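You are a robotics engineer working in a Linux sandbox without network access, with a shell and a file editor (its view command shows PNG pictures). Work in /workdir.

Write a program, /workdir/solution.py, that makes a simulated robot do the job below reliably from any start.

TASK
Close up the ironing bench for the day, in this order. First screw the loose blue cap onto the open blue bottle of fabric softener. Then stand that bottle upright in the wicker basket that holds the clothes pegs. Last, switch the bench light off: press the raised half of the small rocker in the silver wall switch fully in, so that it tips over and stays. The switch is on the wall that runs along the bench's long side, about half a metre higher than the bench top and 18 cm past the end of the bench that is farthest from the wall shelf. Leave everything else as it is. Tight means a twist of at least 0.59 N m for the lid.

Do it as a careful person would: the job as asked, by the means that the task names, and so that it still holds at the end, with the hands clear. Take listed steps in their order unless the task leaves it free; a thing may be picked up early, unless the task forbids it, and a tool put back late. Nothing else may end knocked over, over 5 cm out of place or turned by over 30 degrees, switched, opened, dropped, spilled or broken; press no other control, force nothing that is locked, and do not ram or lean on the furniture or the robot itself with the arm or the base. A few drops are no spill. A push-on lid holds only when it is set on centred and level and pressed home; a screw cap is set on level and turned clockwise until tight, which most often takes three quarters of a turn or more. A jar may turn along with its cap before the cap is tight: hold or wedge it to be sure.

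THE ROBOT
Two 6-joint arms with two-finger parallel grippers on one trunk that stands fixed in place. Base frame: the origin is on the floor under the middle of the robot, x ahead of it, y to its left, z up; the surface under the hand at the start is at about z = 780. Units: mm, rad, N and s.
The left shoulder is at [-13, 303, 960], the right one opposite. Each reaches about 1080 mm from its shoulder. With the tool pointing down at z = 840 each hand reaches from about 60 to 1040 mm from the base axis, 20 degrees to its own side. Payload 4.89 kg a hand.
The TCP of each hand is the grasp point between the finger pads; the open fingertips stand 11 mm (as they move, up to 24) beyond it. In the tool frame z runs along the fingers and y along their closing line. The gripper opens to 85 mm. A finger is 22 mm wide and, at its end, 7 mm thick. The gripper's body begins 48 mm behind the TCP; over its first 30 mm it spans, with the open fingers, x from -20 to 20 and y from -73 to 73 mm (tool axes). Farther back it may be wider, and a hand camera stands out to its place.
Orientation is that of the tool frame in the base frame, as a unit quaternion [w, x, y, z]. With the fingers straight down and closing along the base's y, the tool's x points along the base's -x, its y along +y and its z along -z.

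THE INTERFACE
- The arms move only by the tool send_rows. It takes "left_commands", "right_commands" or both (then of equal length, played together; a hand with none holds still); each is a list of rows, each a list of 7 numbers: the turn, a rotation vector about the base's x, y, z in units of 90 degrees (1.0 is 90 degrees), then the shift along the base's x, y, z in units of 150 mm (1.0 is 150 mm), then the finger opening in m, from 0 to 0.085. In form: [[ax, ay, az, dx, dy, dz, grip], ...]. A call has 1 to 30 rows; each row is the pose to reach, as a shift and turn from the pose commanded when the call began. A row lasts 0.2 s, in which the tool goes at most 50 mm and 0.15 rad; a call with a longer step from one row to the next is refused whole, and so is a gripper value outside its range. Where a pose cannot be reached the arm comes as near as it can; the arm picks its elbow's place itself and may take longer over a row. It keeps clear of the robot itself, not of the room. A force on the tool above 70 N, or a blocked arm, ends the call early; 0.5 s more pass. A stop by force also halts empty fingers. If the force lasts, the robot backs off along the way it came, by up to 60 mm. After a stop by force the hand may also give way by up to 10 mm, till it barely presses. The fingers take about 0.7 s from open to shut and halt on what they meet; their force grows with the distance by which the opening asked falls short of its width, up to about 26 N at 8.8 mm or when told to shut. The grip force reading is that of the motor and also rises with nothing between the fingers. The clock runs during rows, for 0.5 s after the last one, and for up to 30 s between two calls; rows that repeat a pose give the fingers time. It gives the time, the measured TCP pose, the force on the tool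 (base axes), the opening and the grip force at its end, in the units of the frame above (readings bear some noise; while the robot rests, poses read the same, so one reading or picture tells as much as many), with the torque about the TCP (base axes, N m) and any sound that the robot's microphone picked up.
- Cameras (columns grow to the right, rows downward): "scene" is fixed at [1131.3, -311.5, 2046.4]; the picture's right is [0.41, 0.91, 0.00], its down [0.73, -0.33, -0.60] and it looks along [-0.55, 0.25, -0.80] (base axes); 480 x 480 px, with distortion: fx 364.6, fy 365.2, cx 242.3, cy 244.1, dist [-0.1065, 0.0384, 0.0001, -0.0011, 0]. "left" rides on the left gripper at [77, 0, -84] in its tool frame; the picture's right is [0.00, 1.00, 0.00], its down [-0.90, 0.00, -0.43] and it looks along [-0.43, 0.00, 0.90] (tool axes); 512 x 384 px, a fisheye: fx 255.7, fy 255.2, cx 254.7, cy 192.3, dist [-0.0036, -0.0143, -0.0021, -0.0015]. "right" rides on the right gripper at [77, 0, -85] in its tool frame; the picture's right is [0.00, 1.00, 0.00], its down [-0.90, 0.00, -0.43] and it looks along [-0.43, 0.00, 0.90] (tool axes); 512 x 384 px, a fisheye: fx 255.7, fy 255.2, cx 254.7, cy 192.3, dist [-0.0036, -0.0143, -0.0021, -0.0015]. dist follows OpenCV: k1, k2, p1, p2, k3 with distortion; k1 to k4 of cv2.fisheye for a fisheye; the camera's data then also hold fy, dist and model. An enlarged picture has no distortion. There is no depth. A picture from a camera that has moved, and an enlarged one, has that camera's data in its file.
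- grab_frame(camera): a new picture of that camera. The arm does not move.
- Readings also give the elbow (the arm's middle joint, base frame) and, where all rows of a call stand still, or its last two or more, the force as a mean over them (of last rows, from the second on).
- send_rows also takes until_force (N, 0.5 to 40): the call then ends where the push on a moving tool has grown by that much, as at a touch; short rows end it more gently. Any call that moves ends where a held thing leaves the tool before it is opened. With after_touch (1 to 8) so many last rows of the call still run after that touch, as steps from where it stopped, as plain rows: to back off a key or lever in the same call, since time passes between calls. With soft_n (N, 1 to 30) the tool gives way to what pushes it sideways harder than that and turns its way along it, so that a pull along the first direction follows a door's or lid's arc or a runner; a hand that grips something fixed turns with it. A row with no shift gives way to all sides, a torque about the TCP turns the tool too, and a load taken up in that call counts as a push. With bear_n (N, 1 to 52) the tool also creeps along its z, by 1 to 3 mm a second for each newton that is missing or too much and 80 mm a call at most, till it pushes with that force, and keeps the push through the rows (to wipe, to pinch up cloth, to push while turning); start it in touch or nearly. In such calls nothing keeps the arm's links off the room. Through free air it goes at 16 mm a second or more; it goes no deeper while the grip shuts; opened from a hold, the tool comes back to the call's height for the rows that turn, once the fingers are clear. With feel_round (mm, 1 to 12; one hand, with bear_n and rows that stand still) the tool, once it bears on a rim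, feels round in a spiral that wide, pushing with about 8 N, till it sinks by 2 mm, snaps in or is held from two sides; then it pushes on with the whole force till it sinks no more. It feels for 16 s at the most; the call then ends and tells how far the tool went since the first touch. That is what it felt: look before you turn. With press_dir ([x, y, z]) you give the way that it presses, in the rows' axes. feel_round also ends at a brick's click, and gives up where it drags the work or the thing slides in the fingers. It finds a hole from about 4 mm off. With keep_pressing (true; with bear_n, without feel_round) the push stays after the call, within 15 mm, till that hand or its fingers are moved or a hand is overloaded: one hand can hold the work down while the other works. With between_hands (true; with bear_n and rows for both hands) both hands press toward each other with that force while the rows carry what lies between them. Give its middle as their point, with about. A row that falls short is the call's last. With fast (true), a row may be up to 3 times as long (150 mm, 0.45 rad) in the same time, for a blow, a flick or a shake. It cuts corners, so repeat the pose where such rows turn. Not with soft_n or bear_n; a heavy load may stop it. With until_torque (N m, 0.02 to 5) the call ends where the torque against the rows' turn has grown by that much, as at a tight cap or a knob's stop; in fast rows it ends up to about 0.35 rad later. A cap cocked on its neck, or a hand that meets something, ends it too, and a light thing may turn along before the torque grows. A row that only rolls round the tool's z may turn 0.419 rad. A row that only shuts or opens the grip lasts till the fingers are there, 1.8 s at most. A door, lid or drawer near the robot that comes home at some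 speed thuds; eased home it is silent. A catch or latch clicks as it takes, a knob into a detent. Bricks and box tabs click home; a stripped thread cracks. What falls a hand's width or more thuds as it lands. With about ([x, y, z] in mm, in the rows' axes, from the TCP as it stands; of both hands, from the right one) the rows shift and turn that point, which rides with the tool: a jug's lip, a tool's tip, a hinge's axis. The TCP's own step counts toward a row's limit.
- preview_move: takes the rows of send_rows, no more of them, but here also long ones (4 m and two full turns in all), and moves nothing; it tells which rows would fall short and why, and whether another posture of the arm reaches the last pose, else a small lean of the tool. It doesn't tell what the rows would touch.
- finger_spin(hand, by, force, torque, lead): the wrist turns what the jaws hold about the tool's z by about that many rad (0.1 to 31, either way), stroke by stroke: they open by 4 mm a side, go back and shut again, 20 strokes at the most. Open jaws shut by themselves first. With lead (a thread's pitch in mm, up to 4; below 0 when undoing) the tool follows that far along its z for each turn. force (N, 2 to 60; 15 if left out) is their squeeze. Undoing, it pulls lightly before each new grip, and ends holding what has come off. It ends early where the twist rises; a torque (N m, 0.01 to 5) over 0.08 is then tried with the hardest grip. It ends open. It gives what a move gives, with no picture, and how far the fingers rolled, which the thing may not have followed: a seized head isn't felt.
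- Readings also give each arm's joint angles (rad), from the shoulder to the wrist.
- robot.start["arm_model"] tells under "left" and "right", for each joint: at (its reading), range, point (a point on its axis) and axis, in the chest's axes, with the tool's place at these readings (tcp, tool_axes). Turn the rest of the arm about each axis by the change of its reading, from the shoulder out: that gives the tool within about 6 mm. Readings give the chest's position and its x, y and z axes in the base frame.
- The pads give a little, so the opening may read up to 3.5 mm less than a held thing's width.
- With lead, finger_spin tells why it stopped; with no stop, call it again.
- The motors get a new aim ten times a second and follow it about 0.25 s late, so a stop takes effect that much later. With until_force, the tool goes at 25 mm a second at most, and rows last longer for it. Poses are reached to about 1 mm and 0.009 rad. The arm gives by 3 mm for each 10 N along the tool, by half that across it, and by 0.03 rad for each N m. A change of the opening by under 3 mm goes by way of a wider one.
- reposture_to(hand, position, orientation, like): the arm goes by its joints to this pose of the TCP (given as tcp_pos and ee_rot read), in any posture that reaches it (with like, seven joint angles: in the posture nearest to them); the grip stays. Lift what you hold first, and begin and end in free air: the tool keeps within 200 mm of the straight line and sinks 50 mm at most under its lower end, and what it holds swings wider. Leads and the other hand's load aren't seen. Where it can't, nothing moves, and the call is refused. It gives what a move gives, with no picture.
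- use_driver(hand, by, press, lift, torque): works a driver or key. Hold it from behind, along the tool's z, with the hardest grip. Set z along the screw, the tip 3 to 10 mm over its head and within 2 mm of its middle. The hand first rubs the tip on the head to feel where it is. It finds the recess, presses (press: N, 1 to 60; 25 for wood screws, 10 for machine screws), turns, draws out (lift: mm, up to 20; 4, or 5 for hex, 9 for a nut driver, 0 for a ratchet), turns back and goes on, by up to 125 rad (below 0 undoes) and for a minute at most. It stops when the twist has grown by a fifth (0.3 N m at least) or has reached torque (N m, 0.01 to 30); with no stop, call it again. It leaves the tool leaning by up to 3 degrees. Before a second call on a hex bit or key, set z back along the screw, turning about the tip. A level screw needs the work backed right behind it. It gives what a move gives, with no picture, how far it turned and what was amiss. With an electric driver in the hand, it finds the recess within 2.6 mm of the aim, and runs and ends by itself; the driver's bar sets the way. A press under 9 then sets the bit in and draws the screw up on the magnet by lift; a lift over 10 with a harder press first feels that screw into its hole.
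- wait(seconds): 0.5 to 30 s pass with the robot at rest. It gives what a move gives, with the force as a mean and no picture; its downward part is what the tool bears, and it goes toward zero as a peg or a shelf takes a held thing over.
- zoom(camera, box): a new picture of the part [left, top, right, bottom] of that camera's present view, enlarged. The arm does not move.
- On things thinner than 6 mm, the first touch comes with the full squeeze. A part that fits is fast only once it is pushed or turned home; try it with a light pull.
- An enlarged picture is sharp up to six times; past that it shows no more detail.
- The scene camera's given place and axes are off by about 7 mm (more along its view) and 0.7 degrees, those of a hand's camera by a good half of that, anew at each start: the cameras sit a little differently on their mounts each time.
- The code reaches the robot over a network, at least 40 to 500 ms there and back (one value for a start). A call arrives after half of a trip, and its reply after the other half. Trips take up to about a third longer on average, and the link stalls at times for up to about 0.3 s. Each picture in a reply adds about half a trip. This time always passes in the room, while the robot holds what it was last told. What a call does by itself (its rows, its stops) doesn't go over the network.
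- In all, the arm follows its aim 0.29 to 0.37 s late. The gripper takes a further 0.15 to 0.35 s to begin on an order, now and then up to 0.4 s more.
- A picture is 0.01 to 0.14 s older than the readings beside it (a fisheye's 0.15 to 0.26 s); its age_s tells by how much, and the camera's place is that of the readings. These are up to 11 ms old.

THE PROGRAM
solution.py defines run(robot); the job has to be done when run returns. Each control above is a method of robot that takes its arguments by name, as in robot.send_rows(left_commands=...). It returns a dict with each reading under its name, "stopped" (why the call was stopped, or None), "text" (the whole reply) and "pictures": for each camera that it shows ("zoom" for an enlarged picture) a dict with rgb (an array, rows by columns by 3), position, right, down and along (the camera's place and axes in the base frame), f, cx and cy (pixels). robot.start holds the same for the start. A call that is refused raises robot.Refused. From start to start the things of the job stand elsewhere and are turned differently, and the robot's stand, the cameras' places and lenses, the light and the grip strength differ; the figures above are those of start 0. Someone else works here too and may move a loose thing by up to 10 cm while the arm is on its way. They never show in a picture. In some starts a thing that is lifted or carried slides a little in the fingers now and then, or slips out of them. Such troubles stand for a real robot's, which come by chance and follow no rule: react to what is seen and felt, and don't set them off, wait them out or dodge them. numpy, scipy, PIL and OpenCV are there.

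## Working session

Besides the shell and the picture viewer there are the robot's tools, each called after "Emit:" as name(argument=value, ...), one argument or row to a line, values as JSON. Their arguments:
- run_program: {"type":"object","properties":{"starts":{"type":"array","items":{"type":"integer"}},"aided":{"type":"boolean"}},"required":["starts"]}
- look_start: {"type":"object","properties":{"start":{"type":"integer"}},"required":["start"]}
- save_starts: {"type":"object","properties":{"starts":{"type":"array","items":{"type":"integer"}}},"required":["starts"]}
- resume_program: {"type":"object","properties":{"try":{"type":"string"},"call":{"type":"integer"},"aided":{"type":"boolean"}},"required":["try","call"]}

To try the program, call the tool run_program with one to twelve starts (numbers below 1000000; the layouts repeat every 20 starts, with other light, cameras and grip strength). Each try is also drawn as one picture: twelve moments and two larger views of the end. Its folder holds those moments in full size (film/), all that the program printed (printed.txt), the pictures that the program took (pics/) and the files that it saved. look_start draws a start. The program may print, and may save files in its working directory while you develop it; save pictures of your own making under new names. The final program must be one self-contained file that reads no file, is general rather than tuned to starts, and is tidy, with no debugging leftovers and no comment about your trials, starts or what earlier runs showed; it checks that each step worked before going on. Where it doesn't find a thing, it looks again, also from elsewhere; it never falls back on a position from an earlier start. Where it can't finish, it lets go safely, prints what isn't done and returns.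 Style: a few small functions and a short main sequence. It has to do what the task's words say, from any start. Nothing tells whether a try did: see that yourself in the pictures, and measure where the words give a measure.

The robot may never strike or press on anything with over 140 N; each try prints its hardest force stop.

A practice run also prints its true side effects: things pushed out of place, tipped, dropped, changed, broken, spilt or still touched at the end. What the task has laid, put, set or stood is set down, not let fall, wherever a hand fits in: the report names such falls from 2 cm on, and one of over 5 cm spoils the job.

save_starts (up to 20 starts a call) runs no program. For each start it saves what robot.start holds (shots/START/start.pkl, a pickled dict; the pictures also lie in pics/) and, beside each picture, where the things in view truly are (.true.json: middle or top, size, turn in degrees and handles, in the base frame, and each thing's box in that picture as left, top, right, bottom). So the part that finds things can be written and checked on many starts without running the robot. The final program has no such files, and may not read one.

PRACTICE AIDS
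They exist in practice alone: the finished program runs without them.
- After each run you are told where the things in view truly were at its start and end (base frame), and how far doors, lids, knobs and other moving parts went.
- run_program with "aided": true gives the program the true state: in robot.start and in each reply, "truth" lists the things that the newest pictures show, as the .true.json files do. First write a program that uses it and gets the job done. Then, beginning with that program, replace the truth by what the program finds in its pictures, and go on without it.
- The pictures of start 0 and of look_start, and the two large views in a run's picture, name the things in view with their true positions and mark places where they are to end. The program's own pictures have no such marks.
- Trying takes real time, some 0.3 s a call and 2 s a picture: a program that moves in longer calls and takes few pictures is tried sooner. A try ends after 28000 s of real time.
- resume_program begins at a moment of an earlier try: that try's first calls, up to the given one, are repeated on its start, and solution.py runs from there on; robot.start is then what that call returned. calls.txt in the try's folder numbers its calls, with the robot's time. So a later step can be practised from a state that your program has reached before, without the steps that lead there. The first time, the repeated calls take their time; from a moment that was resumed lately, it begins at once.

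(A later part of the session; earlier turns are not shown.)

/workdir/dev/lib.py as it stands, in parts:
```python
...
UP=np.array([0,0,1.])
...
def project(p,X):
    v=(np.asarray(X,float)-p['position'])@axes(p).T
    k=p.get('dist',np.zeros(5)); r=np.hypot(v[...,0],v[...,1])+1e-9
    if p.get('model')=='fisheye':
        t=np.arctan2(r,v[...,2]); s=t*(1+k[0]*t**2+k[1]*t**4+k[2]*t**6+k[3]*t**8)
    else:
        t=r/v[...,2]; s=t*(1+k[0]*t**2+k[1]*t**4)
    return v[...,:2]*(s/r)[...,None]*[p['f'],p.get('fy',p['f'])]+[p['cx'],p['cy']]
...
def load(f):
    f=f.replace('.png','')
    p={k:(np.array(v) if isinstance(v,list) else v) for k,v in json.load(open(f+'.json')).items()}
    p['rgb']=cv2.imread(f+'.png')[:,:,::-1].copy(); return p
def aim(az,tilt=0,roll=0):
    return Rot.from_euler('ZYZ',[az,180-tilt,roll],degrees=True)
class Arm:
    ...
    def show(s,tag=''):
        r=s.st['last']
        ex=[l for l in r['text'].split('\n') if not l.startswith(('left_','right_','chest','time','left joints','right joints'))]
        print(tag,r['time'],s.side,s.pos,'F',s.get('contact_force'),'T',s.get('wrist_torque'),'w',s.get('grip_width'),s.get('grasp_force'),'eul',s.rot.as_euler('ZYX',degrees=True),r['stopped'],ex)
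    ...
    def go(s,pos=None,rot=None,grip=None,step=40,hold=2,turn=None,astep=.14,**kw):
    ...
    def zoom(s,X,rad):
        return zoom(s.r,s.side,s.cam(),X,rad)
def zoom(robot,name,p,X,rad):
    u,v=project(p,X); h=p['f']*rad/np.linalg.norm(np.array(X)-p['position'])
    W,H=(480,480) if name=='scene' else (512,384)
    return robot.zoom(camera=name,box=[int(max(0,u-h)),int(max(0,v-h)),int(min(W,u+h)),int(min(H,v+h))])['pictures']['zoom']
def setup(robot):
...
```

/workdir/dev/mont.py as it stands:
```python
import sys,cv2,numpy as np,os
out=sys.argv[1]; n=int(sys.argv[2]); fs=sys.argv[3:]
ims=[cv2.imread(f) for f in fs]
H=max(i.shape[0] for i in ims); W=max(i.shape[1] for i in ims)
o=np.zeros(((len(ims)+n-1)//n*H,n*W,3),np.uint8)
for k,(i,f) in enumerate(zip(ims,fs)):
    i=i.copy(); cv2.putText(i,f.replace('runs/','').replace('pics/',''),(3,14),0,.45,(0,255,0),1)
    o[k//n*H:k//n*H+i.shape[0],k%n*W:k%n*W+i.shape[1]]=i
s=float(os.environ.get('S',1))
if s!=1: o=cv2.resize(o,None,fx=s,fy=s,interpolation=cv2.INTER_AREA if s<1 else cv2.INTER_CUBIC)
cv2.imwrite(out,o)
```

Emit:
run_program(
  starts=[0,1,2,3,7,8,10,13],
  aided=true,
)

```text
start 0: the program ran to its end; ended at 4 s after 6 calls; force stops 0; side effects: none; picture: runs/004_start0/film.png
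truly, at the start (base frame, mm): fabric softener middle [815.0, -483.0, 918.0], turned 63.0 degrees; wicker basket middle [793.0, -203.0, 832.0], turned -140.0 degrees; bench light switch rocker middle [633.0, 378.0, 1343.0], turned to 7.0 degrees (shut -7.0, open 7.0)
truly, at the end (base frame, mm): fabric softener middle [815.0, -483.0, 918.0], turned 63.0 degrees; wicker basket middle [793.0, -203.0, 832.0], turned -140.0 degrees; bench light switch rocker middle [633.0, 378.0, 1343.0], turned to 7.0 degrees (shut -7.0, open 7.0); clothes peg middle [830.0, -209.0, 800.0], turned -148.0 degrees; clothes peg middle [802.0, -157.0, 800.0], turned -133.0 degrees; clothes peg middle [752.0, -220.0, 800.0], turned -116.0 degrees; clothes peg middle [766.0, -242.0, 800.0], turned -127.0 degrees; clothes peg middle [787.0, -144.0, 800.0], turned -129.0 degrees; clothes peg middle [849.0, -171.0, 800.0], turned 179.0 degrees; clothes peg middle [734.0, -203.0, 800.0], turned -127.0 degrees; clothes peg middle [859.0, -214.0, 800.0], turned -148.0 degrees; clothes peg middle [773.0, -271.0, 800.0], turned -142.0 degrees; clothes peg middle [713.0, -196.0, 800.0], turned -134.0 degrees
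truly, parts that move: bench light switch rocker turns from -7 (shut) to 7 (open) degrees: 7 at the start, 7 to 7 on the way, 7 at the end
 4.2 right [ 793.7 -201.8 1149.8] F [-0.5  0.7  0. ] T [-0.01  0.02  0.  ] w 85.4 0.0 eul [-163.45    0.11 -179.98] None []
{'name': 'fabric softener', 'centre': [815.0, -483.0, 918.0], 'size': [112.0, 66.0, 263.0], 'yaw': 63.0, 'tilt': 0, 'foot_top_z': [787.0, 1050.0]}
{'name': 'wicker basket', 'centre': [793.0, -203.0, 832.0], 'size': [260.0, 190.0, 90.0], 'yaw': -140.0, 'tilt': 0, 'foot_top_z': [787.0, 877.0]}
{'name': 'bench light switch rocker', 'centre': [633.0, 378.0, 1343.0], 'handles': [[633.0, 379.0, 1323.0]], 'moves': 'turns', 'axis': [0.71, -0.71, 0.0], 'pivot': [634.0, 379.0, 1343.0], 'now': 7.0, 'shut_open': [-7.0, 7.0]}
{'name': 'clothes peg', 'centre': [830.0, -209.0, 800.0], 'size': [72.0, 12.0, 10.0], 'yaw': -148.0, 'tilt': 0, 'foot_top_z': [795.0, 805.0]}
{'name': 'clothes peg', 'centre': [802.0, -157.0, 800.0], 'size': [72.0, 12.0, 10.0], 'yaw': -133.0, 'tilt': 0, 'foot_top_z': [795.0, 805.0]}
{'name': 'clothes peg', 'centre': [752.0, -220.0, 800.0], 'size': [72.0, 12.0, 10.0], 'yaw': -116.0, 'tilt': 0, 'foot_top_z': [795.0, 805.0]}
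{'name': 'clothes peg', 'centre': [766.0, -242.0, 800.0], 'size': [72.0, 12.0, 10.0], 'yaw': -127.0, 'tilt': 0, 'foot_top_z': [795.0, 805.0]}
{'name': 'clothes peg', 'centre': [787.0, -144.0, 800.0], 'size': [72.0, 12.0, 10.0], 'yaw': -129.0, 'tilt': 0, 'foot_top_z': [795.0, 805.0]}
{'name': 'clothes peg', 'centre': [849.0, -171.0, 800.0], 'size': [72.0, 12.0, 10.0], 'yaw': 179.0, 'tilt': 0, 'foot_top_z': [795.0, 805.0]}
{'name': 'clothes peg', 'centre': [734.0, -203.0, 800.0], 'size': [72.0, 12.0, 10.0], 'yaw': -127.0, 'tilt': 0, 'foot_top_z': [795.0, 805.0]}
{'name': 'clothes peg', 'centre': [859.0, -214.0, 800.0], 'size': [72.0, 12.0, 10.0], 'yaw': -148.0, 'tilt': 0, 'foot_top_z': [795.0, 805.0]}
{'name': 'clothes peg', 'centre': [773.0, -271.0, 800.0], 'size': [72.0, 12.0, 10.0], 'yaw': -142.0, 'tilt': 0, 'foot_top_z': [795.0, 805.0]}
{'name': 'clothes peg', 'centre': [713.0, -196.0, 800.0], 'size': [72.0, 12.0, 10.0], 'yaw': -134.0, 'tilt': 0, 'foot_top_z': [795.0, 805.0]}

start 1: the program ran to its end; ended at 6 s after 6 calls; force stops 0; side effects: none; picture: runs/004_start1/film.png
truly, at the start (base frame, mm): fabric softener middle [690.0, -357.0, 918.0], turned -74.0 degrees; wicker basket middle [856.0, -243.0, 832.0], turned 148.0 degrees; bench light switch rocker middle [633.0, 378.0, 1343.0], turned to 7.0 degrees (shut -7.0, open 7.0)
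truly, at the end (base frame, mm): fabric softener middle [690.0, -357.0, 918.0], turned -74.0 degrees; wicker basket middle [856.0, -243.0, 832.0], turned 148.0 degrees; bench light switch rocker middle [633.0, 378.0, 1343.0], turned to 7.0 degrees (shut -7.0, open 7.0); clothes peg middle [811.0, -230.0, 800.0], turned 161.0 degrees; clothes peg middle [863.0, -279.0, 800.0], turned 140.0 degrees; clothes peg middle [828.0, -209.0, 800.0], turned 172.0 degrees; clothes peg middle [786.0, -245.0, 800.0], turned 146.0 degrees; clothes peg middle [838.0, -188.0, 800.0], turned 161.0 degrees; clothes peg middle [867.0, -310.0, 800.0], turned 141.0 degrees; clothes peg middle [903.0, -237.0, 800.0], turned 156.0 degrees; clothes peg middle [905.0, -286.0, 800.0], turned 107.0 degrees; clothes peg middle [911.0, -219.0, 800.0], turned 159.0 degrees; clothes peg middle [838.0, -165.0, 800.0], turned 154.0 degrees
truly, parts that move: bench light switch rocker turns from -7 (shut) to 7 (open) degrees: 7 at the start, 7 to 7 on the way, 7 at the end
 5.5 right [ 831.5 -249.1 1149.6] F [-0.2 -0.2 -1. ] T [-0.03  0.02  0.01] w 85.2 0.1 eul [-167.6    -0.25 -179.8 ] None []
{'name': 'fabric softener', 'centre': [690.0, -357.0, 918.0], 'size': [112.0, 66.0, 263.0], 'yaw': -74.0, 'tilt': 0, 'foot_top_z': [787.0, 1050.0]}
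{'name': 'wicker basket', 'centre': [856.0, -243.0, 832.0], 'size': [260.0, 190.0, 90.0], 'yaw': 148.0, 'tilt': 0, 'foot_top_z': [787.0, 877.0]}
{'name': 'bench light switch rocker', 'centre': [633.0, 378.0, 1343.0], 'handles': [[633.0, 379.0, 1323.0]], 'moves': 'turns', 'axis': [0.71, -0.71, 0.0], 'pivot': [634.0, 379.0, 1343.0], 'now': 7.0, 'shut_open': [-7.0, 7.0]}
{'name': 'clothes peg', 'centre': [811.0, -230.0, 800.0], 'size': [72.0, 12.0, 10.0], 'yaw': 161.0, 'tilt': 0, 'foot_top_z': [795.0, 805.0]}
{'name': 'clothes peg', 'centre': [863.0, -279.0, 800.0], 'size': [72.0, 12.0, 10.0], 'yaw': 140.0, 'tilt': 0, 'foot_top_z': [795.0, 805.0]}
{'name': 'clothes peg', 'centre': [828.0, -209.0, 800.0], 'size': [72.0, 12.0, 10.0], 'yaw': 172.0, 'tilt': 0, 'foot_top_z': [795.0, 805.0]}
{'name': 'clothes peg', 'centre': [786.0, -245.0, 800.0], 'size': [72.0, 12.0, 10.0], 'yaw': 146.0, 'tilt': 0, 'foot_top_z': [795.0, 805.0]}
{'name': 'clothes peg', 'centre': [838.0, -188.0, 800.0], 'size': [72.0, 12.0, 10.0], 'yaw': 161.0, 'tilt': 0, 'foot_top_z': [795.0, 805.0]}
{'name': 'clothes peg', 'centre': [867.0, -310.0, 800.0], 'size': [72.0, 12.0, 10.0], 'yaw': 141.0, 'tilt': 0, 'foot_top_z': [795.0, 805.0]}
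{'name': 'clothes peg', 'centre': [903.0, -237.0, 800.0], 'size': [72.0, 12.0, 10.0], 'yaw': 156.0, 'tilt': 0, 'foot_top_z': [795.0, 805.0]}
{'name': 'clothes peg', 'centre': [905.0, -286.0, 800.0], 'size': [72.0, 12.0, 10.0], 'yaw': 107.0, 'tilt': 0, 'foot_top_z': [795.0, 805.0]}
{'name': 'clothes peg', 'centre': [911.0, -219.0, 800.0], 'size': [72.0, 12.0, 10.0], 'yaw': 159.0, 'tilt': 0, 'foot_top_z': [795.0, 805.0]}
{'name': 'clothes peg', 'centre': [838.0, -165.0, 800.0], 'size': [72.0, 12.0, 10.0], 'yaw': 154.0, 'tilt': 0, 'foot_top_z': [795.0, 805.0]}

start 2: the program ran to its end; ended at 5 s after 6 calls; force stops 0; side effects: none; picture: runs/004_start2/film.png
truly, at the start (base frame, mm): fabric softener middle [784.0, -469.0, 918.0], turned 111.0 degrees; wicker basket middle [861.0, -228.0, 832.0], turned -35.0 degrees; bench light switch rocker middle [633.0, 378.0, 1343.0], turned to 7.0 degrees (shut -7.0, open 7.0)
truly, at the end (base frame, mm): fabric softener middle [784.0, -469.0, 918.0], turned 111.0 degrees; wicker basket middle [861.0, -228.0, 832.0], turned -35.0 degrees; bench light switch rocker middle [633.0, 378.0, 1343.0], turned to 7.0 degrees (shut -7.0, open 7.0); clothes peg middle [815.0, -231.0, 800.0], turned -28.0 degrees; clothes peg middle [805.0, -248.0, 800.0], turned -24.0 degrees; clothes peg middle [815.0, -182.0, 800.0], turned -76.0 degrees; clothes peg middle [857.0, -191.0, 800.0], turned -43.0 degrees; clothes peg middle [887.0, -263.0, 800.0], turned -11.0 degrees; clothes peg middle [876.0, -284.0, 800.0], turned -23.0 degrees; clothes peg middle [855.0, -160.0, 800.0], turned -43.0 degrees; clothes peg middle [905.0, -244.0, 800.0], turned -22.0 degrees; clothes peg middle [875.0, -307.0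, 800.0], turned -29.0 degrees; clothes peg middle [932.0, -230.0, 800.0], turned -37.0 degrees
truly, parts that move: bench light switch rocker turns from -7 (shut) to 7 (open) degrees: 7 at the start, 7 to 7 on the way, 7 at the end
 4.5 right [ 826.7 -236.1 1151.6] F [ 0.7 -0.4 -0.5] T [-0.01  0.    0.03] w 85.2 0.1 eul [-166.45   -0.04 -179.66] None []
{'name': 'fabric softener', 'centre': [784.0, -469.0, 918.0], 'size': [112.0, 66.0, 263.0], 'yaw': 111.0, 'tilt': 0, 'foot_top_z': [787.0, 1050.0]}
{'name': 'wicker basket', 'centre': [861.0, -228.0, 832.0], 'size': [260.0, 190.0, 90.0], 'yaw': -35.0, 'tilt': 0, 'foot_top_z': [787.0, 877.0]}
{'name': 'bench light switch rocker', 'centre': [633.0, 378.0, 1343.0], 'handles': [[633.0, 379.0, 1323.0]], 'moves': 'turns', 'axis': [0.71, -0.71, 0.0], 'pivot': [634.0, 379.0, 1343.0], 'now': 7.0, 'shut_open': [-7.0, 7.0]}
{'name': 'clothes peg', 'centre': [815.0, -231.0, 800.0], 'size': [72.0, 12.0, 10.0], 'yaw': -28.0, 'tilt': 0, 'foot_top_z': [795.0, 805.0]}
{'name': 'clothes peg', 'centre': [805.0, -248.0, 800.0], 'size': [72.0, 12.0, 10.0], 'yaw': -24.0, 'tilt': 0, 'foot_top_z': [795.0, 805.0]}
{'name': 'clothes peg', 'centre': [815.0, -182.0, 800.0], 'size': [72.0, 12.0, 10.0], 'yaw': -76.0, 'tilt': 0, 'foot_top_z': [795.0, 805.0]}
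{'name': 'clothes peg', 'centre': [857.0, -191.0, 800.0], 'size': [72.0, 12.0, 10.0], 'yaw': -43.0, 'tilt': 0, 'foot_top_z': [795.0, 805.0]}
{'name': 'clothes peg', 'centre': [887.0, -263.0, 800.0], 'size': [72.0, 12.0, 10.0], 'yaw': -11.0, 'tilt': 0, 'foot_top_z': [795.0, 805.0]}
{'name': 'clothes peg', 'centre': [876.0, -284.0, 800.0], 'size': [72.0, 12.0, 10.0], 'yaw': -23.0, 'tilt': 0, 'foot_top_z': [795.0, 805.0]}
{'name': 'clothes peg', 'centre': [855.0, -160.0, 800.0], 'size': [72.0, 12.0, 10.0], 'yaw': -43.0, 'tilt': 0, 'foot_top_z': [795.0, 805.0]}
{'name': 'clothes peg', 'centre': [905.0, -244.0, 800.0], 'size': [72.0, 12.0, 10.0], 'yaw': -22.0, 'tilt': 0, 'foot_top_z': [795.0, 805.0]}
{'name': 'clothes peg', 'centre': [875.0, -307.0, 800.0], 'size': [72.0, 12.0, 10.0], 'yaw': -29.0, 'tilt': 0, 'foot_top_z': [795.0, 805.0]}
{'name': 'clothes peg', 'centre': [932.0, -230.0, 800.0], 'size': [72.0, 12.0, 10.0], 'yaw': -37.0, 'tilt': 0, 'foot_top_z': [795.0, 805.0]}

start 3: the program ran to its end; ended at 5 s after 6 calls; force stops 0; side effects: none; picture: runs/004_start3/film.png
truly, at the start (base frame, mm): fabric softener middle [798.0, -401.0, 918.0], turned -10.0 degrees; wicker basket middle [1020.0, -178.0, 832.0], turned 145.0 degrees; bench light switch rocker middle [633.0, 378.0, 1343.0], turned to 7.0 degrees (shut -7.0, open 7.0)
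truly, at the end (base frame, mm): fabric softener middle [798.0, -401.0, 918.0], turned -10.0 degrees; wicker basket middle [1020.0, -178.0, 832.0], turned 145.0 degrees; bench light switch rocker middle [633.0, 378.0, 1343.0], turned to 7.0 degrees (shut -7.0, open 7.0); clothes peg middle [950.0, -176.0, 800.0], turned 143.0 degrees; clothes peg middle [976.0, -162.0, 800.0], turned 158.0 degrees; clothes peg middle [994.0, -143.0, 800.0], turned 169.0 degrees; clothes peg middle [1024.0, -215.0, 800.0], turned 137.0 degrees; clothes peg middle [1027.0, -245.0, 800.0], turned 137.0 degrees; clothes peg middle [1005.0, -122.0, 800.0], turned 157.0 degrees; clothes peg middle [1006.0, -99.0, 800.0], turned 151.0 degrees; clothes peg middle [1066.0, -224.0, 800.0], turned 104.0 degrees; clothes peg middle [1067.0, -175.0, 800.0], turned 152.0 degrees; clothes peg middle [1076.0, -158.0, 800.0], turned 156.0 degrees
truly, parts that move: bench light switch rocker turns from -7 (shut) to 7 (open) degrees: 7 at the start, 7 to 7 on the way, 7 at the end
 4.5 right [ 825.1 -225.6 1150.5] F [ 0.1 -0.4  0. ] T [-0.01  0.01 -0.02] w 85.2 0.1 eul [-165.75   -0.09  179.76] None []
{'name': 'fabric softener', 'centre': [798.0, -401.0, 918.0], 'size': [112.0, 66.0, 263.0], 'yaw': -10.0, 'tilt': 0, 'foot_top_z': [787.0, 1050.0]}
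{'name': 'wicker basket', 'centre': [1020.0, -178.0, 832.0], 'size': [260.0, 190.0, 90.0], 'yaw': 145.0, 'tilt': 0, 'foot_top_z': [787.0, 877.0]}
{'name': 'bench light switch rocker', 'centre': [633.0, 378.0, 1343.0], 'handles': [[633.0, 379.0, 1323.0]], 'moves': 'turns', 'axis': [0.71, -0.71, 0.0], 'pivot': [634.0, 379.0, 1343.0], 'now': 7.0, 'shut_open': [-7.0, 7.0]}
{'name': 'clothes peg', 'centre': [950.0, -176.0, 800.0], 'size': [72.0, 12.0, 10.0], 'yaw': 143.0, 'tilt': 0, 'foot_top_z': [795.0, 805.0]}
{'name': 'clothes peg', 'centre': [976.0, -162.0, 800.0], 'size': [72.0, 12.0, 10.0], 'yaw': 158.0, 'tilt': 0, 'foot_top_z': [795.0, 805.0]}
{'name': 'clothes peg', 'centre': [994.0, -143.0, 800.0], 'size': [72.0, 12.0, 10.0], 'yaw': 169.0, 'tilt': 0, 'foot_top_z': [795.0, 805.0]}
{'name': 'clothes peg', 'centre': [1024.0, -215.0, 800.0], 'size': [72.0, 12.0, 10.0], 'yaw': 137.0, 'tilt': 0, 'foot_top_z': [795.0, 805.0]}
{'name': 'clothes peg', 'centre': [1027.0, -245.0, 800.0], 'size': [72.0, 12.0, 10.0], 'yaw': 137.0, 'tilt': 0, 'foot_top_z': [795.0, 805.0]}
{'name': 'clothes peg', 'centre': [1005.0, -122.0, 800.0], 'size': [72.0, 12.0, 10.0], 'yaw': 157.0, 'tilt': 0, 'foot_top_z': [795.0, 805.0]}
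{'name': 'clothes peg', 'centre': [1006.0, -99.0, 800.0], 'size': [72.0, 12.0, 10.0], 'yaw': 151.0, 'tilt': 0, 'foot_top_z': [795.0, 805.0]}
{'name': 'clothes peg', 'centre': [1066.0, -224.0, 800.0], 'size': [72.0, 12.0, 10.0], 'yaw': 104.0, 'tilt': 0, 'foot_top_z': [795.0, 805.0]}
{'name': 'clothes peg', 'centre': [1067.0, -175.0, 800.0], 'size': [72.0, 12.0, 10.0], 'yaw': 152.0, 'tilt': 0, 'foot_top_z': [795.0, 805.0]}
{'name': 'clothes peg', 'centre': [1076.0, -158.0, 800.0], 'size': [72.0, 12.0, 10.0], 'yaw': 156.0, 'tilt': 0, 'foot_top_z': [795.0, 805.0]}

start 7: the program ran to its end; ended at 5 s after 6 calls; force stops 0; side effects: none; picture: runs/004_start7/film.png
truly, at the start (base frame, mm): fabric softener middle [674.0, 299.0, 918.0], turned -177.0 degrees; wicker basket middle [638.0, 524.0, 832.0], turned 115.0 degrees; bench light switch rocker middle [130.0, 715.0, 1343.0], turned to 7.0 degrees (shut -7.0, open 7.0)
truly, at the end (base frame, mm): fabric softener middle [674.0, 299.0, 918.0], turned -177.0 degrees; wicker basket middle [638.0, 524.0, 832.0], turned 115.0 degrees; bench light switch rocker middle [130.0, 715.0, 1343.0], turned to 7.0 degrees (shut -7.0, open 7.0); clothes peg middle [623.0, 490.0, 800.0], turned 107.0 degrees; clothes peg middle [680.0, 504.0, 800.0], turned 123.0 degrees; clothes peg middle [632.0, 567.0, 800.0], turned 139.0 degrees; clothes peg middle [607.0, 559.0, 800.0], turned 128.0 degrees; clothes peg middle [697.0, 514.0, 800.0], turned 126.0 degrees; clothes peg middle [655.0, 461.0, 800.0], turned 74.0 degrees; clothes peg middle [652.0, 580.0, 800.0], turned 128.0 degrees; clothes peg middle [611.0, 462.0, 800.0], turned 108.0 degrees; clothes peg middle [578.0, 560.0, 800.0],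 turned 113.0 degrees; clothes peg middle [665.0, 599.0, 800.0], turned 121.0 degrees
truly, parts that move: bench light switch rocker turns from -7 (shut) to 7 (open) degrees: 7 at the start, 7 to 7 on the way, 7 at the end
 4.3 left [ 636.9  522.9 1149.8] F [-0.2  0.8 -0.5] T [ 0.    0.03 -0.02] w 85.3 0.1 eul [-170.02    0.    180.  ] None []
{'name': 'fabric softener', 'centre': [674.0, 299.0, 918.0], 'size': [112.0, 66.0, 263.0], 'yaw': -177.0, 'tilt': 0, 'foot_top_z': [787.0, 1050.0]}
{'name': 'wicker basket', 'centre': [638.0, 524.0, 832.0], 'size': [260.0, 190.0, 90.0], 'yaw': 115.0, 'tilt': 0, 'foot_top_z': [787.0, 877.0]}
{'name': 'bench light switch rocker', 'centre': [130.0, 715.0, 1343.0], 'handles': [[130.0, 715.0, 1323.0]], 'moves': 'turns', 'axis': [1.0, 0.0, 0.0], 'pivot': [130.0, 716.0, 1343.0], 'now': 7.0, 'shut_open': [-7.0, 7.0]}
{'name': 'clothes peg', 'centre': [623.0, 490.0, 800.0], 'size': [72.0, 12.0, 10.0], 'yaw': 107.0, 'tilt': 0, 'foot_top_z': [795.0, 805.0]}
{'name': 'clothes peg', 'centre': [680.0, 504.0, 800.0], 'size': [72.0, 12.0, 10.0], 'yaw': 123.0, 'tilt': 0, 'foot_top_z': [795.0, 805.0]}
{'name': 'clothes peg', 'centre': [632.0, 567.0, 800.0], 'size': [72.0, 12.0, 10.0], 'yaw': 139.0, 'tilt': 0, 'foot_top_z': [795.0, 805.0]}
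{'name': 'clothes peg', 'centre': [607.0, 559.0, 800.0], 'size': [72.0, 12.0, 10.0], 'yaw': 128.0, 'tilt': 0, 'foot_top_z': [795.0, 805.0]}
{'name': 'clothes peg', 'centre': [697.0, 514.0, 800.0], 'size': [72.0, 12.0, 10.0], 'yaw': 126.0, 'tilt': 0, 'foot_top_z': [795.0, 805.0]}
{'name': 'clothes peg', 'centre': [655.0, 461.0, 800.0], 'size': [72.0, 12.0, 10.0], 'yaw': 74.0, 'tilt': 0, 'foot_top_z': [795.0, 805.0]}
{'name': 'clothes peg', 'centre': [652.0, 580.0, 800.0], 'size': [72.0, 12.0, 10.0], 'yaw': 128.0, 'tilt': 0, 'foot_top_z': [795.0, 805.0]}
{'name': 'clothes peg', 'centre': [611.0, 462.0, 800.0], 'size': [72.0, 12.0, 10.0], 'yaw': 108.0, 'tilt': 0, 'foot_top_z': [795.0, 805.0]}
{'name': 'clothes peg', 'centre': [578.0, 560.0, 800.0], 'size': [72.0, 12.0, 10.0], 'yaw': 113.0, 'tilt': 0, 'foot_top_z': [795.0, 805.0]}
{'name': 'clothes peg', 'centre': [665.0, 599.0, 800.0], 'size': [72.0, 12.0, 10.0], 'yaw': 121.0, 'tilt': 0, 'foot_top_z': [795.0, 805.0]}

start 8: the program ran to its end; ended at 5 s after 6 calls; force stops 0; side effects: none; picture: runs/004_start8/film.png
truly, at the start (base frame, mm): fabric softener middle [748.0, -400.0, 918.0], turned 112.0 degrees; wicker basket middle [1040.0, -274.0, 832.0], turned 51.0 degrees; bench light switch rocker middle [668.0, 342.0, 1343.0], turned to 7.0 degrees (shut -7.0, open 7.0)
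truly, at the end (base frame, mm): fabric softener middle [748.0, -400.0, 918.0], turned 112.0 degrees; wicker basket middle [1040.0, -274.0, 832.0], turned 51.0 degrees; bench light switch rocker middle [668.0, 342.0, 1343.0], turned to 7.0 degrees (shut -7.0, open 7.0); clothes peg middle [972.0, -276.0, 800.0], turned 44.0 degrees; clothes peg middle [991.0, -317.0, 800.0], turned 10.0 degrees; clothes peg middle [1003.0, -276.0, 800.0], turned 43.0 degrees; clothes peg middle [1040.0, -321.0, 800.0], turned 59.0 degrees; clothes peg middle [1057.0, -331.0, 800.0], turned 62.0 degrees; clothes peg middle [1058.0, -231.0, 800.0], turned 64.0 degrees; clothes peg middle [1046.0, -204.0, 800.0], turned 49.0 degrees; clothes peg middle [1077.0, -250.0, 800.0], turned 75.0 degrees; clothes peg middle [1097.0, -262.0, 800.0], turned 64.0 degrees
truly, parts that move: bench light switch rocker turns from -7 (shut) to 7 (open) degrees: 7 at the start, 7 to 7 on the way, 7 at the end
 4.8 right [ 842.2 -304.6 1150.2] F [-1.1  0.  -0.2] T [-0.01  0.03 -0.02] w 85.2 0.1 eul [-171.62    0.12  179.89] None []
{'name': 'fabric softener', 'centre': [748.0, -400.0, 918.0], 'size': [112.0, 66.0, 263.0], 'yaw': 112.0, 'tilt': 0, 'foot_top_z': [787.0, 1050.0]}
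{'name': 'wicker basket', 'centre': [1040.0, -274.0, 832.0], 'size': [260.0, 190.0, 90.0], 'yaw': 51.0, 'tilt': 0, 'foot_top_z': [787.0, 877.0]}
{'name': 'bench light switch rocker', 'centre': [668.0, 342.0, 1343.0], 'handles': [[669.0, 343.0, 1323.0]], 'moves': 'turns', 'axis': [0.71, -0.71, 0.0], 'pivot': [669.0, 344.0, 1343.0], 'now': 7.0, 'shut_open': [-7.0, 7.0]}
{'name': 'clothes peg', 'centre': [972.0, -276.0, 800.0], 'size': [72.0, 12.0, 10.0], 'yaw': 44.0, 'tilt': 0, 'foot_top_z': [795.0, 805.0]}
{'name': 'clothes peg', 'centre': [991.0, -317.0, 800.0], 'size': [72.0, 12.0, 10.0], 'yaw': 10.0, 'tilt': 0, 'foot_top_z': [795.0, 805.0]}
{'name': 'clothes peg', 'centre': [1003.0, -276.0, 800.0], 'size': [72.0, 12.0, 10.0], 'yaw': 43.0, 'tilt': 0, 'foot_top_z': [795.0, 805.0]}
{'name': 'clothes peg', 'centre': [1040.0, -321.0, 800.0], 'size': [72.0, 12.0, 10.0], 'yaw': 59.0, 'tilt': 0, 'foot_top_z': [795.0, 805.0]}
{'name': 'clothes peg', 'centre': [1057.0, -331.0, 800.0], 'size': [72.0, 12.0, 10.0], 'yaw': 62.0, 'tilt': 0, 'foot_top_z': [795.0, 805.0]}
{'name': 'clothes peg', 'centre': [1058.0, -231.0, 800.0], 'size': [72.0, 12.0, 10.0], 'yaw': 64.0, 'tilt': 0, 'foot_top_z': [795.0, 805.0]}
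{'name': 'clothes peg', 'centre': [1046.0, -204.0, 800.0], 'size': [72.0, 12.0, 10.0], 'yaw': 49.0, 'tilt': 0, 'foot_top_z': [795.0, 805.0]}
{'name': 'clothes peg', 'centre': [1077.0, -250.0, 800.0], 'size': [72.0, 12.0, 10.0], 'yaw': 75.0, 'tilt': 0, 'foot_top_z': [795.0, 805.0]}
{'name': 'clothes peg', 'centre': [1097.0, -262.0, 800.0], 'size': [72.0, 12.0, 10.0], 'yaw': 64.0, 'tilt': 0, 'foot_top_z': [795.0, 805.0]}

start 10: the program ran to its end; ended at 5 s after 6 calls; force stops 0; side effects: none; picture: runs/004_start10/film.png
truly, at the start (base frame, mm): fabric softener middle [919.0, 189.0, 918.0], turned -95.0 degrees; wicker basket middle [839.0, 415.0, 832.0], turned -165.0 degrees; bench light switch rocker middle [180.0, 665.0, 1343.0], turned to 7.0 degrees (shut -7.0, open 7.0)
truly, at the end (base frame, mm): fabric softener middle [919.0, 189.0, 918.0], turned -95.0 degrees; wicker basket middle [839.0, 415.0, 832.0], turned -165.0 degrees; bench light switch rocker middle [180.0, 665.0, 1343.0], turned to 7.0 degrees (shut -7.0, open 7.0); clothes peg middle [870.0, 395.0, 800.0], turned -173.0 degrees; clothes peg middle [866.0, 453.0, 800.0], turned -157.0 degrees; clothes peg middle [795.0, 417.0, 800.0], turned -141.0 degrees; clothes peg middle [799.0, 391.0, 800.0], turned -152.0 degrees; clothes peg middle [859.0, 471.0, 800.0], turned -154.0 degrees; clothes peg middle [786.0, 439.0, 800.0], turned -152.0 degrees; clothes peg middle [904.0, 421.0, 800.0], turned 154.0 degrees; clothes peg middle [895.0, 377.0, 800.0], turned -172.0 degrees; clothes peg middle [793.0, 362.0, 800.0], turned -167.0 degrees; clothes peg middle [770.0, 454.0, 800.0], turned -159.0 degrees
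truly, parts that move: bench light switch rocker turns from -7 (shut) to 7 (open) degrees: 7 at the start, 7 to 7 on the way, 7 at the end
 4.6 left [ 838.6  415.5 1149.4] F [-0.1 -1.9  0.1] T [ 0.   -0.02 -0.01] w 85.1 0.1 eul [ 179.54   -0.11 -180.  ] None []
{'name': 'fabric softener', 'centre': [919.0, 189.0, 918.0], 'size': [112.0, 66.0, 263.0], 'yaw': -95.0, 'tilt': 0, 'foot_top_z': [787.0, 1050.0]}
{'name': 'wicker basket', 'centre': [839.0, 415.0, 832.0], 'size': [260.0, 190.0, 90.0], 'yaw': -165.0, 'tilt': 0, 'foot_top_z': [787.0, 877.0]}
{'name': 'bench light switch rocker', 'centre': [180.0, 665.0, 1343.0], 'handles': [[180.0, 665.0, 1323.0]], 'moves': 'turns', 'axis': [1.0, 0.0, 0.0], 'pivot': [180.0, 666.0, 1343.0], 'now': 7.0, 'shut_open': [-7.0, 7.0]}
{'name': 'clothes peg', 'centre': [870.0, 395.0, 800.0], 'size': [72.0, 12.0, 10.0], 'yaw': -173.0, 'tilt': 0, 'foot_top_z': [795.0, 805.0]}
{'name': 'clothes peg', 'centre': [866.0, 453.0, 800.0], 'size': [72.0, 12.0, 10.0], 'yaw': -157.0, 'tilt': 0, 'foot_top_z': [795.0, 805.0]}
{'name': 'clothes peg', 'centre': [795.0, 417.0, 800.0], 'size': [72.0, 12.0, 10.0], 'yaw': -141.0, 'tilt': 0, 'foot_top_z': [795.0, 805.0]}
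{'name': 'clothes peg', 'centre': [799.0, 391.0, 800.0], 'size': [72.0, 12.0, 10.0], 'yaw': -152.0, 'tilt': 0, 'foot_top_z': [795.0, 805.0]}
{'name': 'clothes peg', 'centre': [859.0, 471.0, 800.0], 'size': [72.0, 12.0, 10.0], 'yaw': -154.0, 'tilt': 0, 'foot_top_z': [795.0, 805.0]}
{'name': 'clothes peg', 'centre': [786.0, 439.0, 800.0], 'size': [72.0, 12.0, 10.0], 'yaw': -152.0, 'tilt': 0, 'foot_top_z': [795.0, 805.0]}
{'name': 'clothes peg', 'centre': [904.0, 421.0, 800.0], 'size': [72.0, 12.0, 10.0], 'yaw': 154.0, 'tilt': 0, 'foot_top_z': [795.0, 805.0]}
{'name': 'clothes peg', 'centre': [895.0, 377.0, 800.0], 'size': [72.0, 12.0, 10.0], 'yaw': -172.0, 'tilt': 0, 'foot_top_z': [795.0, 805.0]}
{'name': 'clothes peg', 'centre': [793.0, 362.0, 800.0], 'size': [72.0, 12.0, 10.0], 'yaw': -167.0, 'tilt': 0, 'foot_top_z': [795.0, 805.0]}
{'name': 'clothes peg', 'centre': [770.0, 454.0, 800.0], 'size': [72.0, 12.0, 10.0], 'yaw': -159.0, 'tilt': 0, 'foot_top_z': [795.0, 805.0]}

start 13: the program ran to its end; ended at 5 s after 6 calls; force stops 0; side effects: none; picture: runs/004_start13/film.png
truly, at the start (base frame, mm): fabric softener middle [680.0, -260.0, 918.0], turned 143.0 degrees; wicker basket middle [999.0, -274.0, 832.0], turned -135.0 degrees; bench light switch rocker middle [633.0, 378.0, 1343.0], turned to 7.0 degrees (shut -7.0, open 7.0)
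truly, at the end (base frame, mm): fabric softener middle [680.0, -260.0, 918.0], turned 143.0 degrees; wicker basket middle [999.0, -274.0, 832.0], turned -135.0 degrees; bench light switch rocker middle [633.0, 378.0, 1343.0], turned to 7.0 degrees (shut -7.0, open 7.0); clothes peg middle [919.0, -274.0, 800.0], turned -129.0 degrees; clothes peg middle [941.0, -279.0, 800.0], turned -122.0 degrees; clothes peg middle [960.0, -294.0, 800.0], turned -111.0 degrees; clothes peg middle [976.0, -315.0, 800.0], turned -122.0 degrees; clothes peg middle [985.0, -343.0, 800.0], turned -137.0 degrees; clothes peg middle [989.0, -215.0, 800.0], turned -124.0 degrees; clothes peg middle [1004.0, -227.0, 800.0], turned -128.0 degrees; clothes peg middle [1036.0, -276.0, 800.0], turned -143.0 degrees; clothes peg middle [1052.0, -237.0, 800.0], turned -176.0 degrees; clothes peg middle [1067.0, -279.0, 800.0], turned -143.0 degrees; lid middle [721.0, -552.0, 798.0], turned 45.0 degrees
truly, parts that move: bench light switch rocker turns from -7 (shut) to 7 (open) degrees: 7 at the start, 7 to 7 on the way, 7 at the end
 4.5 right [ 840.1 -299.2 1149.3] F [-0.2 -0.2  0.6] T [0.   0.02 0.02] w 85.2 0.0 eul [-171.05   -0.11  179.99] None []
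{'name': 'fabric softener', 'centre': [680.0, -260.0, 918.0], 'size': [112.0, 66.0, 263.0], 'yaw': 143.0, 'tilt': 0, 'foot_top_z': [787.0, 1050.0]}
{'name': 'wicker basket', 'centre': [999.0, -274.0, 832.0], 'size': [260.0, 190.0, 90.0], 'yaw': -135.0, 'tilt': 0, 'foot_top_z': [787.0, 877.0]}
{'name': 'bench light switch rocker', 'centre': [633.0, 378.0, 1343.0], 'handles': [[633.0, 379.0, 1323.0]], 'moves': 'turns', 'axis': [0.71, -0.71, 0.0], 'pivot': [634.0, 379.0, 1343.0], 'now': 7.0, 'shut_open': [-7.0, 7.0]}
{'name': 'clothes peg', 'centre': [919.0, -274.0, 800.0], 'size': [72.0, 12.0, 10.0], 'yaw': -129.0, 'tilt': 0, 'foot_top_z': [795.0, 805.0]}
{'name': 'clothes peg', 'centre': [941.0, -279.0, 800.0], 'size': [72.0, 12.0, 10.0], 'yaw': -122.0, 'tilt': 0, 'foot_top_z': [795.0, 805.0]}
{'name': 'clothes peg', 'centre': [960.0, -294.0, 800.0], 'size': [72.0, 12.0, 10.0], 'yaw': -111.0, 'tilt': 0, 'foot_top_z': [795.0, 805.0]}
{'name': 'clothes peg', 'centre': [976.0, -315.0, 800.0], 'size': [72.0, 12.0, 10.0], 'yaw': -122.0, 'tilt': 0, 'foot_top_z': [795.0, 805.0]}
{'name': 'clothes peg', 'centre': [985.0, -343.0, 800.0], 'size': [72.0, 12.0, 10.0], 'yaw': -137.0, 'tilt': 0, 'foot_top_z': [795.0, 805.0]}
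{'name': 'clothes peg', 'centre': [989.0, -215.0, 800.0], 'size': [72.0, 12.0, 10.0], 'yaw': -124.0, 'tilt': 0, 'foot_top_z': [795.0, 805.0]}
{'name': 'clothes peg', 'centre': [1004.0, -227.0, 800.0], 'size': [72.0, 12.0, 10.0], 'yaw': -128.0, 'tilt': 0, 'foot_top_z': [795.0, 805.0]}
{'name': 'clothes peg', 'centre': [1036.0, -276.0, 800.0], 'size': [72.0, 12.0, 10.0], 'yaw': -143.0, 'tilt': 0, 'foot_top_z': [795.0, 805.0]}
{'name': 'clothes peg', 'centre': [1052.0, -237.0, 800.0], 'size': [72.0, 12.0, 10.0], 'yaw': -176.0, 'tilt': 0, 'foot_top_z': [795.0, 805.0]}
{'name': 'clothes peg', 'centre': [1067.0, -279.0, 800.0], 'size': [72.0, 12.0, 10.0], 'yaw': -143.0, 'tilt': 0, 'foot_top_z': [795.0, 805.0]}
{'name': 'lid', 'centre': [721.0, -552.0, 798.0], 'size': [50.0, 50.0, 36.0], 'yaw': 45.0, 'tilt': 0, 'foot_top_z': [780.0, 816.0]}
```

```bash
cd /workdir; python3 dev/mont.py v/a.png 3 runs/004_start{0,3,7,8,10,13}/pics/005_zoom.png
```

```text
(no output)
```

View /workdir/v/a.png

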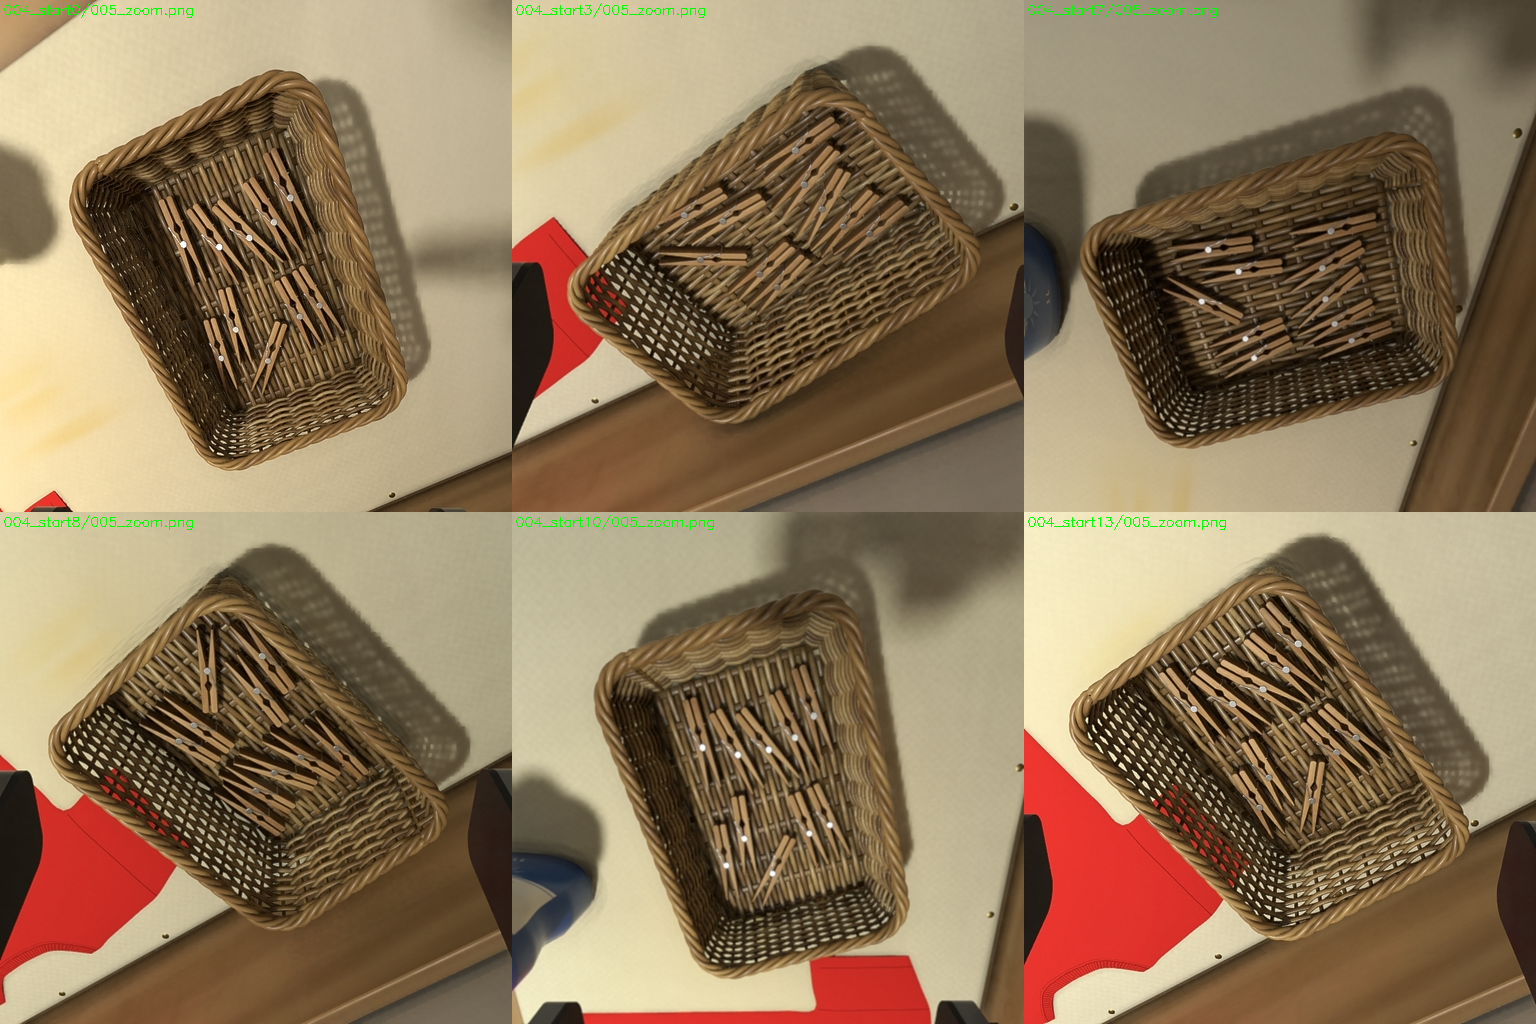

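```bash
cd /workdir; cat > dev/pegs.py <<'E'
import sys; sys.path.insert(0,'/workdir/dev')
from lib import *
from scipy.spatial import ConvexHull
P=np.array([[830,-209,-148],[802,-157,-133],[752,-220,-116],[766,-242,-127],[787,-144,-129],[849,-171,179],[734,-203,-127],[859,-214,-148],[773,-271,-142],[713,-196,-134]],float)
def R2(a): a=np.radians(a); return np.array([[np.cos(a),-np.sin(a)],[np.sin(a),np.cos(a)]])
Q=(P[:,:2]-[793,-203])@R2(-140); A=P[:,2]+140
print(np.c_[Q,A])
g=np.array([[x,y] for x in np.linspace(-35,35,36) for y in(-5,0,5)])
pts=np.vstack([g@R2(a).T+q for q,a in zip(Q,A)])
def margin(x,y,a):
    v=(pts-[x,y])@R2(a); m=(abs(v[:,0]/52)**2.5+abs(v[:,1]/29)**2.5)<1
    if m.sum()<4: return -30
    return -ConvexHull(v[m]).equations[:,2].max()
for a in (0,30,60,90,120,150):
    print(a); print(np.array([[margin(x,y,a) for x in range(-60,61,10)] for y in range(-30,31,10)]).round().astype(int))
for f,ax in (('021',143),('004',53)):
    p=load(f'runs/003_start13/pics/{f}_zoom')
    u=np.array([np.cos(np.radians(ax)),np.sin(np.radians(ax)),0])
    s,z=np.meshgrid(np.arange(-80,80,1/3),np.arange(1050,770,-1/3))
    X=np.array([680,-260,0])+s[...,None]*u+z[...,None]*UP
    uv=project(p,X).astype(np.float32); im=cv2.remap(p['rgb'],uv[...,0],uv[...,1],cv2.INTER_CUBIC)[:,:,::-1].copy()
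    for zz in range(780,1050,20): cv2.line(im,(0,(1050-zz)*3),(480,(1050-zz)*3),(0,255,0),1); cv2.putText(im,str(zz),(0,(1050-zz)*3),0,.4,(0,0,255))
    for ss in range(-60,61,20): cv2.line(im,((ss+80)*3,0),((ss+80)*3,900),(0,255,0),1)
    cv2.imwrite(f'v/p{f}.png',im)
E
python3 dev/pegs.py; python3 dev/mont.py v/a.png 2 v/p021.png v/p004.png
```

```text
[[-24.49  28.38  -8.  ]
 [-36.46 -29.45   7.  ]
 [ 42.34 -13.33  24.  ]
 [ 45.75  12.52  13.  ]
 [-33.33 -49.05  11.  ]
 [-63.47  11.48 319.  ]
 [ 45.2  -37.92  13.  ]
 [-43.49  50.85  -8.  ]
 [ 59.03  39.24  -2.  ]
 [ 56.78 -56.79   6.  ]]
0
[[11 19 25 23 23 23 22 15 18 20 23 24 24]
 [11 20 20 24 25 25 24 24 25 26 24 21 18]
 [14 17 13 23 22 21 25 27 27 23 26 28 21]
 [18 24 28 28 27 26 28 28 26 22 18 23 20]
 [ 6 13 19 22 19 17 25 25 23 25 25 23 19]
 [14 20 27 26 25 23 20 17 21 24 25 25 24]
 [21 27 25 24 22 17 20 19 19 18 15 15 14]]
30
[[11 20 25 23 21 19 22 25 27 27 19 23 20]
 [11 19 18 25 23 23 23 24 26 28 28 28 21]
 [13 21 25 28 28 28 27 25 21 23 26 28 20]
 [17 25 28 28 28 26 26 25 26 22 24 22 19]
 [ 6 25 23 25 27 27 25 27 25 26 27 23 19]
 [14 20 26 23 24 23 23 20 18 16 25 25 24]
 [21 27 25 24 22 21 20 19 16 15 15 15 14]]
60
[[12 21 25 21 21 19 22 26 27 27 28 28 21]
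 [12 20 26 29 28 28 26 26 25 28 27 28 21]
 [14 21 26 28 27 28 25 26 26 27 29 25 22]
 [17 23 27 27 28 28 27 27 27 28 28 26 24]
 [21 26 26 26 28 27 28 28 28 28 26 28 22]
 [25 27 25 26 26 28 28 23 21 24 25 25 24]
 [21 27 25 24 22 21 20 19 13 15 15 15 14]]
90
[[12 21 24 22 18 22 28 28 28 25 28 28 24]
 [14 22 27 27 28 27 27 27 28 22 28 28 23]
 [17 24 27 27 27 28 27 27 27 22 28 28 21]
 [20 26 26 28 25 28 26 26 26 24 28 27 22]
 [22 27 27 27 26 26 27 27 27 27 26 27 23]
 [25 27 27 27 27 21 27 27 21 24 23 25 24]
 [21 27 25 24 22 15 19 18 13 15 15 15 14]]
120
[[12 21 24 23 19 18 27 27 27 26 28 27 24]
 [15 24 25 23 26 27 28 28 28 28 28 28 21]
 [19 26 26 22 27 28 27 28 28 25 28 27 22]
 [21 25 26 26 28 28 27 26 23 27 27 27 21]
 [22 25 27 26 28 26 24 26 26 27 28 28 21]
 [22 25 28 28 27 21 24 25 26 25 25 25 22]
 [21 27 25 24 15 16 19 18 18 17 15 15 14]]
150
[[12 21 25 24 23 21 21 27 28 27 28 26 21]
 [13 23 20 19 17 23 25 28 28 28 28 28 21]
 [17 18 20 23 27 29 28 28 28 28 28 27 18]
 [18 22 25 27 27 28 28 26 24 24 28 28 21]
 [14 18 22 26 27 27 24 23 24 26 27 28 21]
 [14 20 27 27 20 18 21 22 24 26 25 25 24]
 [21 27 25 19 16 19 19 19 18 17 15 15 14]]
```

View /workdir/v/a.png

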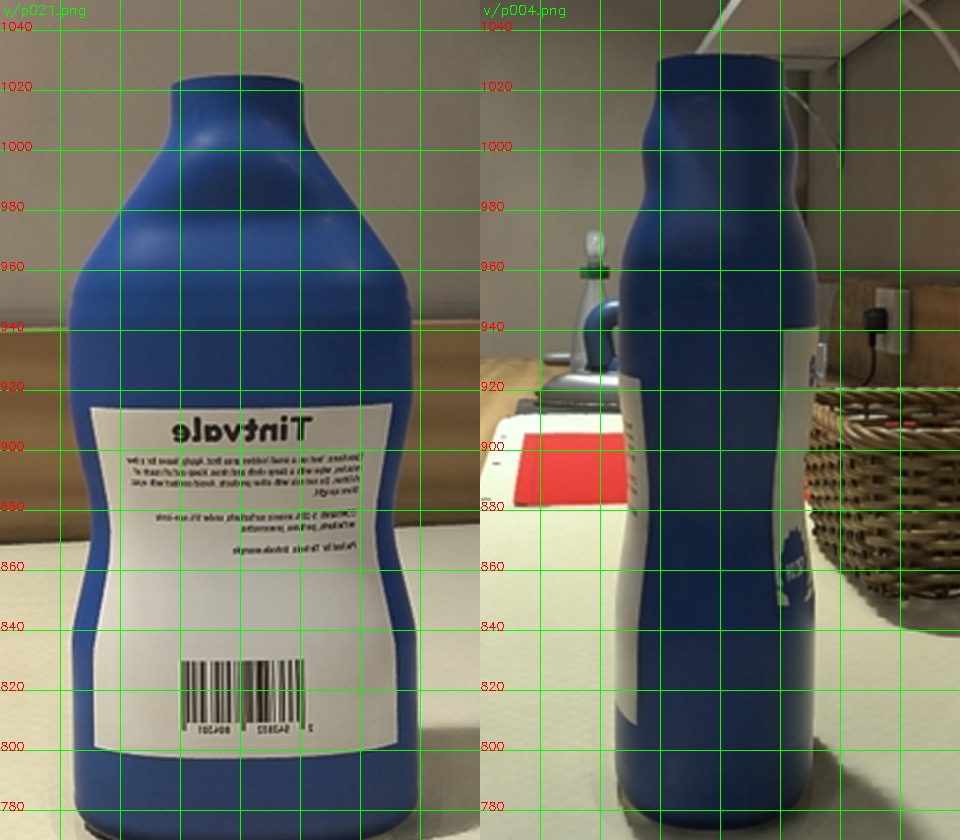

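```bash
cd /workdir; cat > dev/e3.py <<'E'
def run(robot):
    L,R=setup(robot)
    sp=robot.start['pictures']['scene']
    B=np.array([680,-260,0.]); C=np.array([721,-552,0.])
    r=aim(-37,60); G=B+935*UP
    L.go(G-r.apply([0,0,150]),r)
    L.go(G-r.apply([0,0,32]),r,step=20)
    L.go(grip=0,hold=5)
    R.go(C+950*UP,aim(0))
    R.zoom(C+816*UP,60)
    R.go(C+808*UP,aim(0),step=25,hold=3)
    R.zoom(C+816*UP,60)
    R.go(grip=0,hold=5)
    R.zoom(C+816*UP,60)
    R.go(C+1110*UP)
    R.go(B+1110*UP,aim(60))
    R.go(B+1075*UP,aim(60),hold=4)
    R.zoom(B+1060*UP,70)
    zoom(robot,'scene',sp,B+1020*UP,100)
    R.go(B+1030*UP,until_force=4)
    R.go(hold=3)
    zoom(robot,'scene',sp,B+1020*UP,100)
    for t in robot.grab_frame(camera='right')['truth']:
        if 'peg' not in t['name']: print(t)
    for i in range(4):
        R.go(turn=[0,0,-.5],bear_n=6,until_torque=.5)
    for i in range(2):
        r=robot.finger_spin(hand='right',by=6,force=26,torque=.75,lead=3); R.st['last']=r; R.show()
        L.show()
        for t in robot.grab_frame(camera='right')['truth']:
            if 'peg' not in t['name']: print(t)
    zoom(robot,'scene',sp,B+1020*UP,100)
E
cat dev/lib.py dev/e3.py > solution.py
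```

```text
(no output)
```

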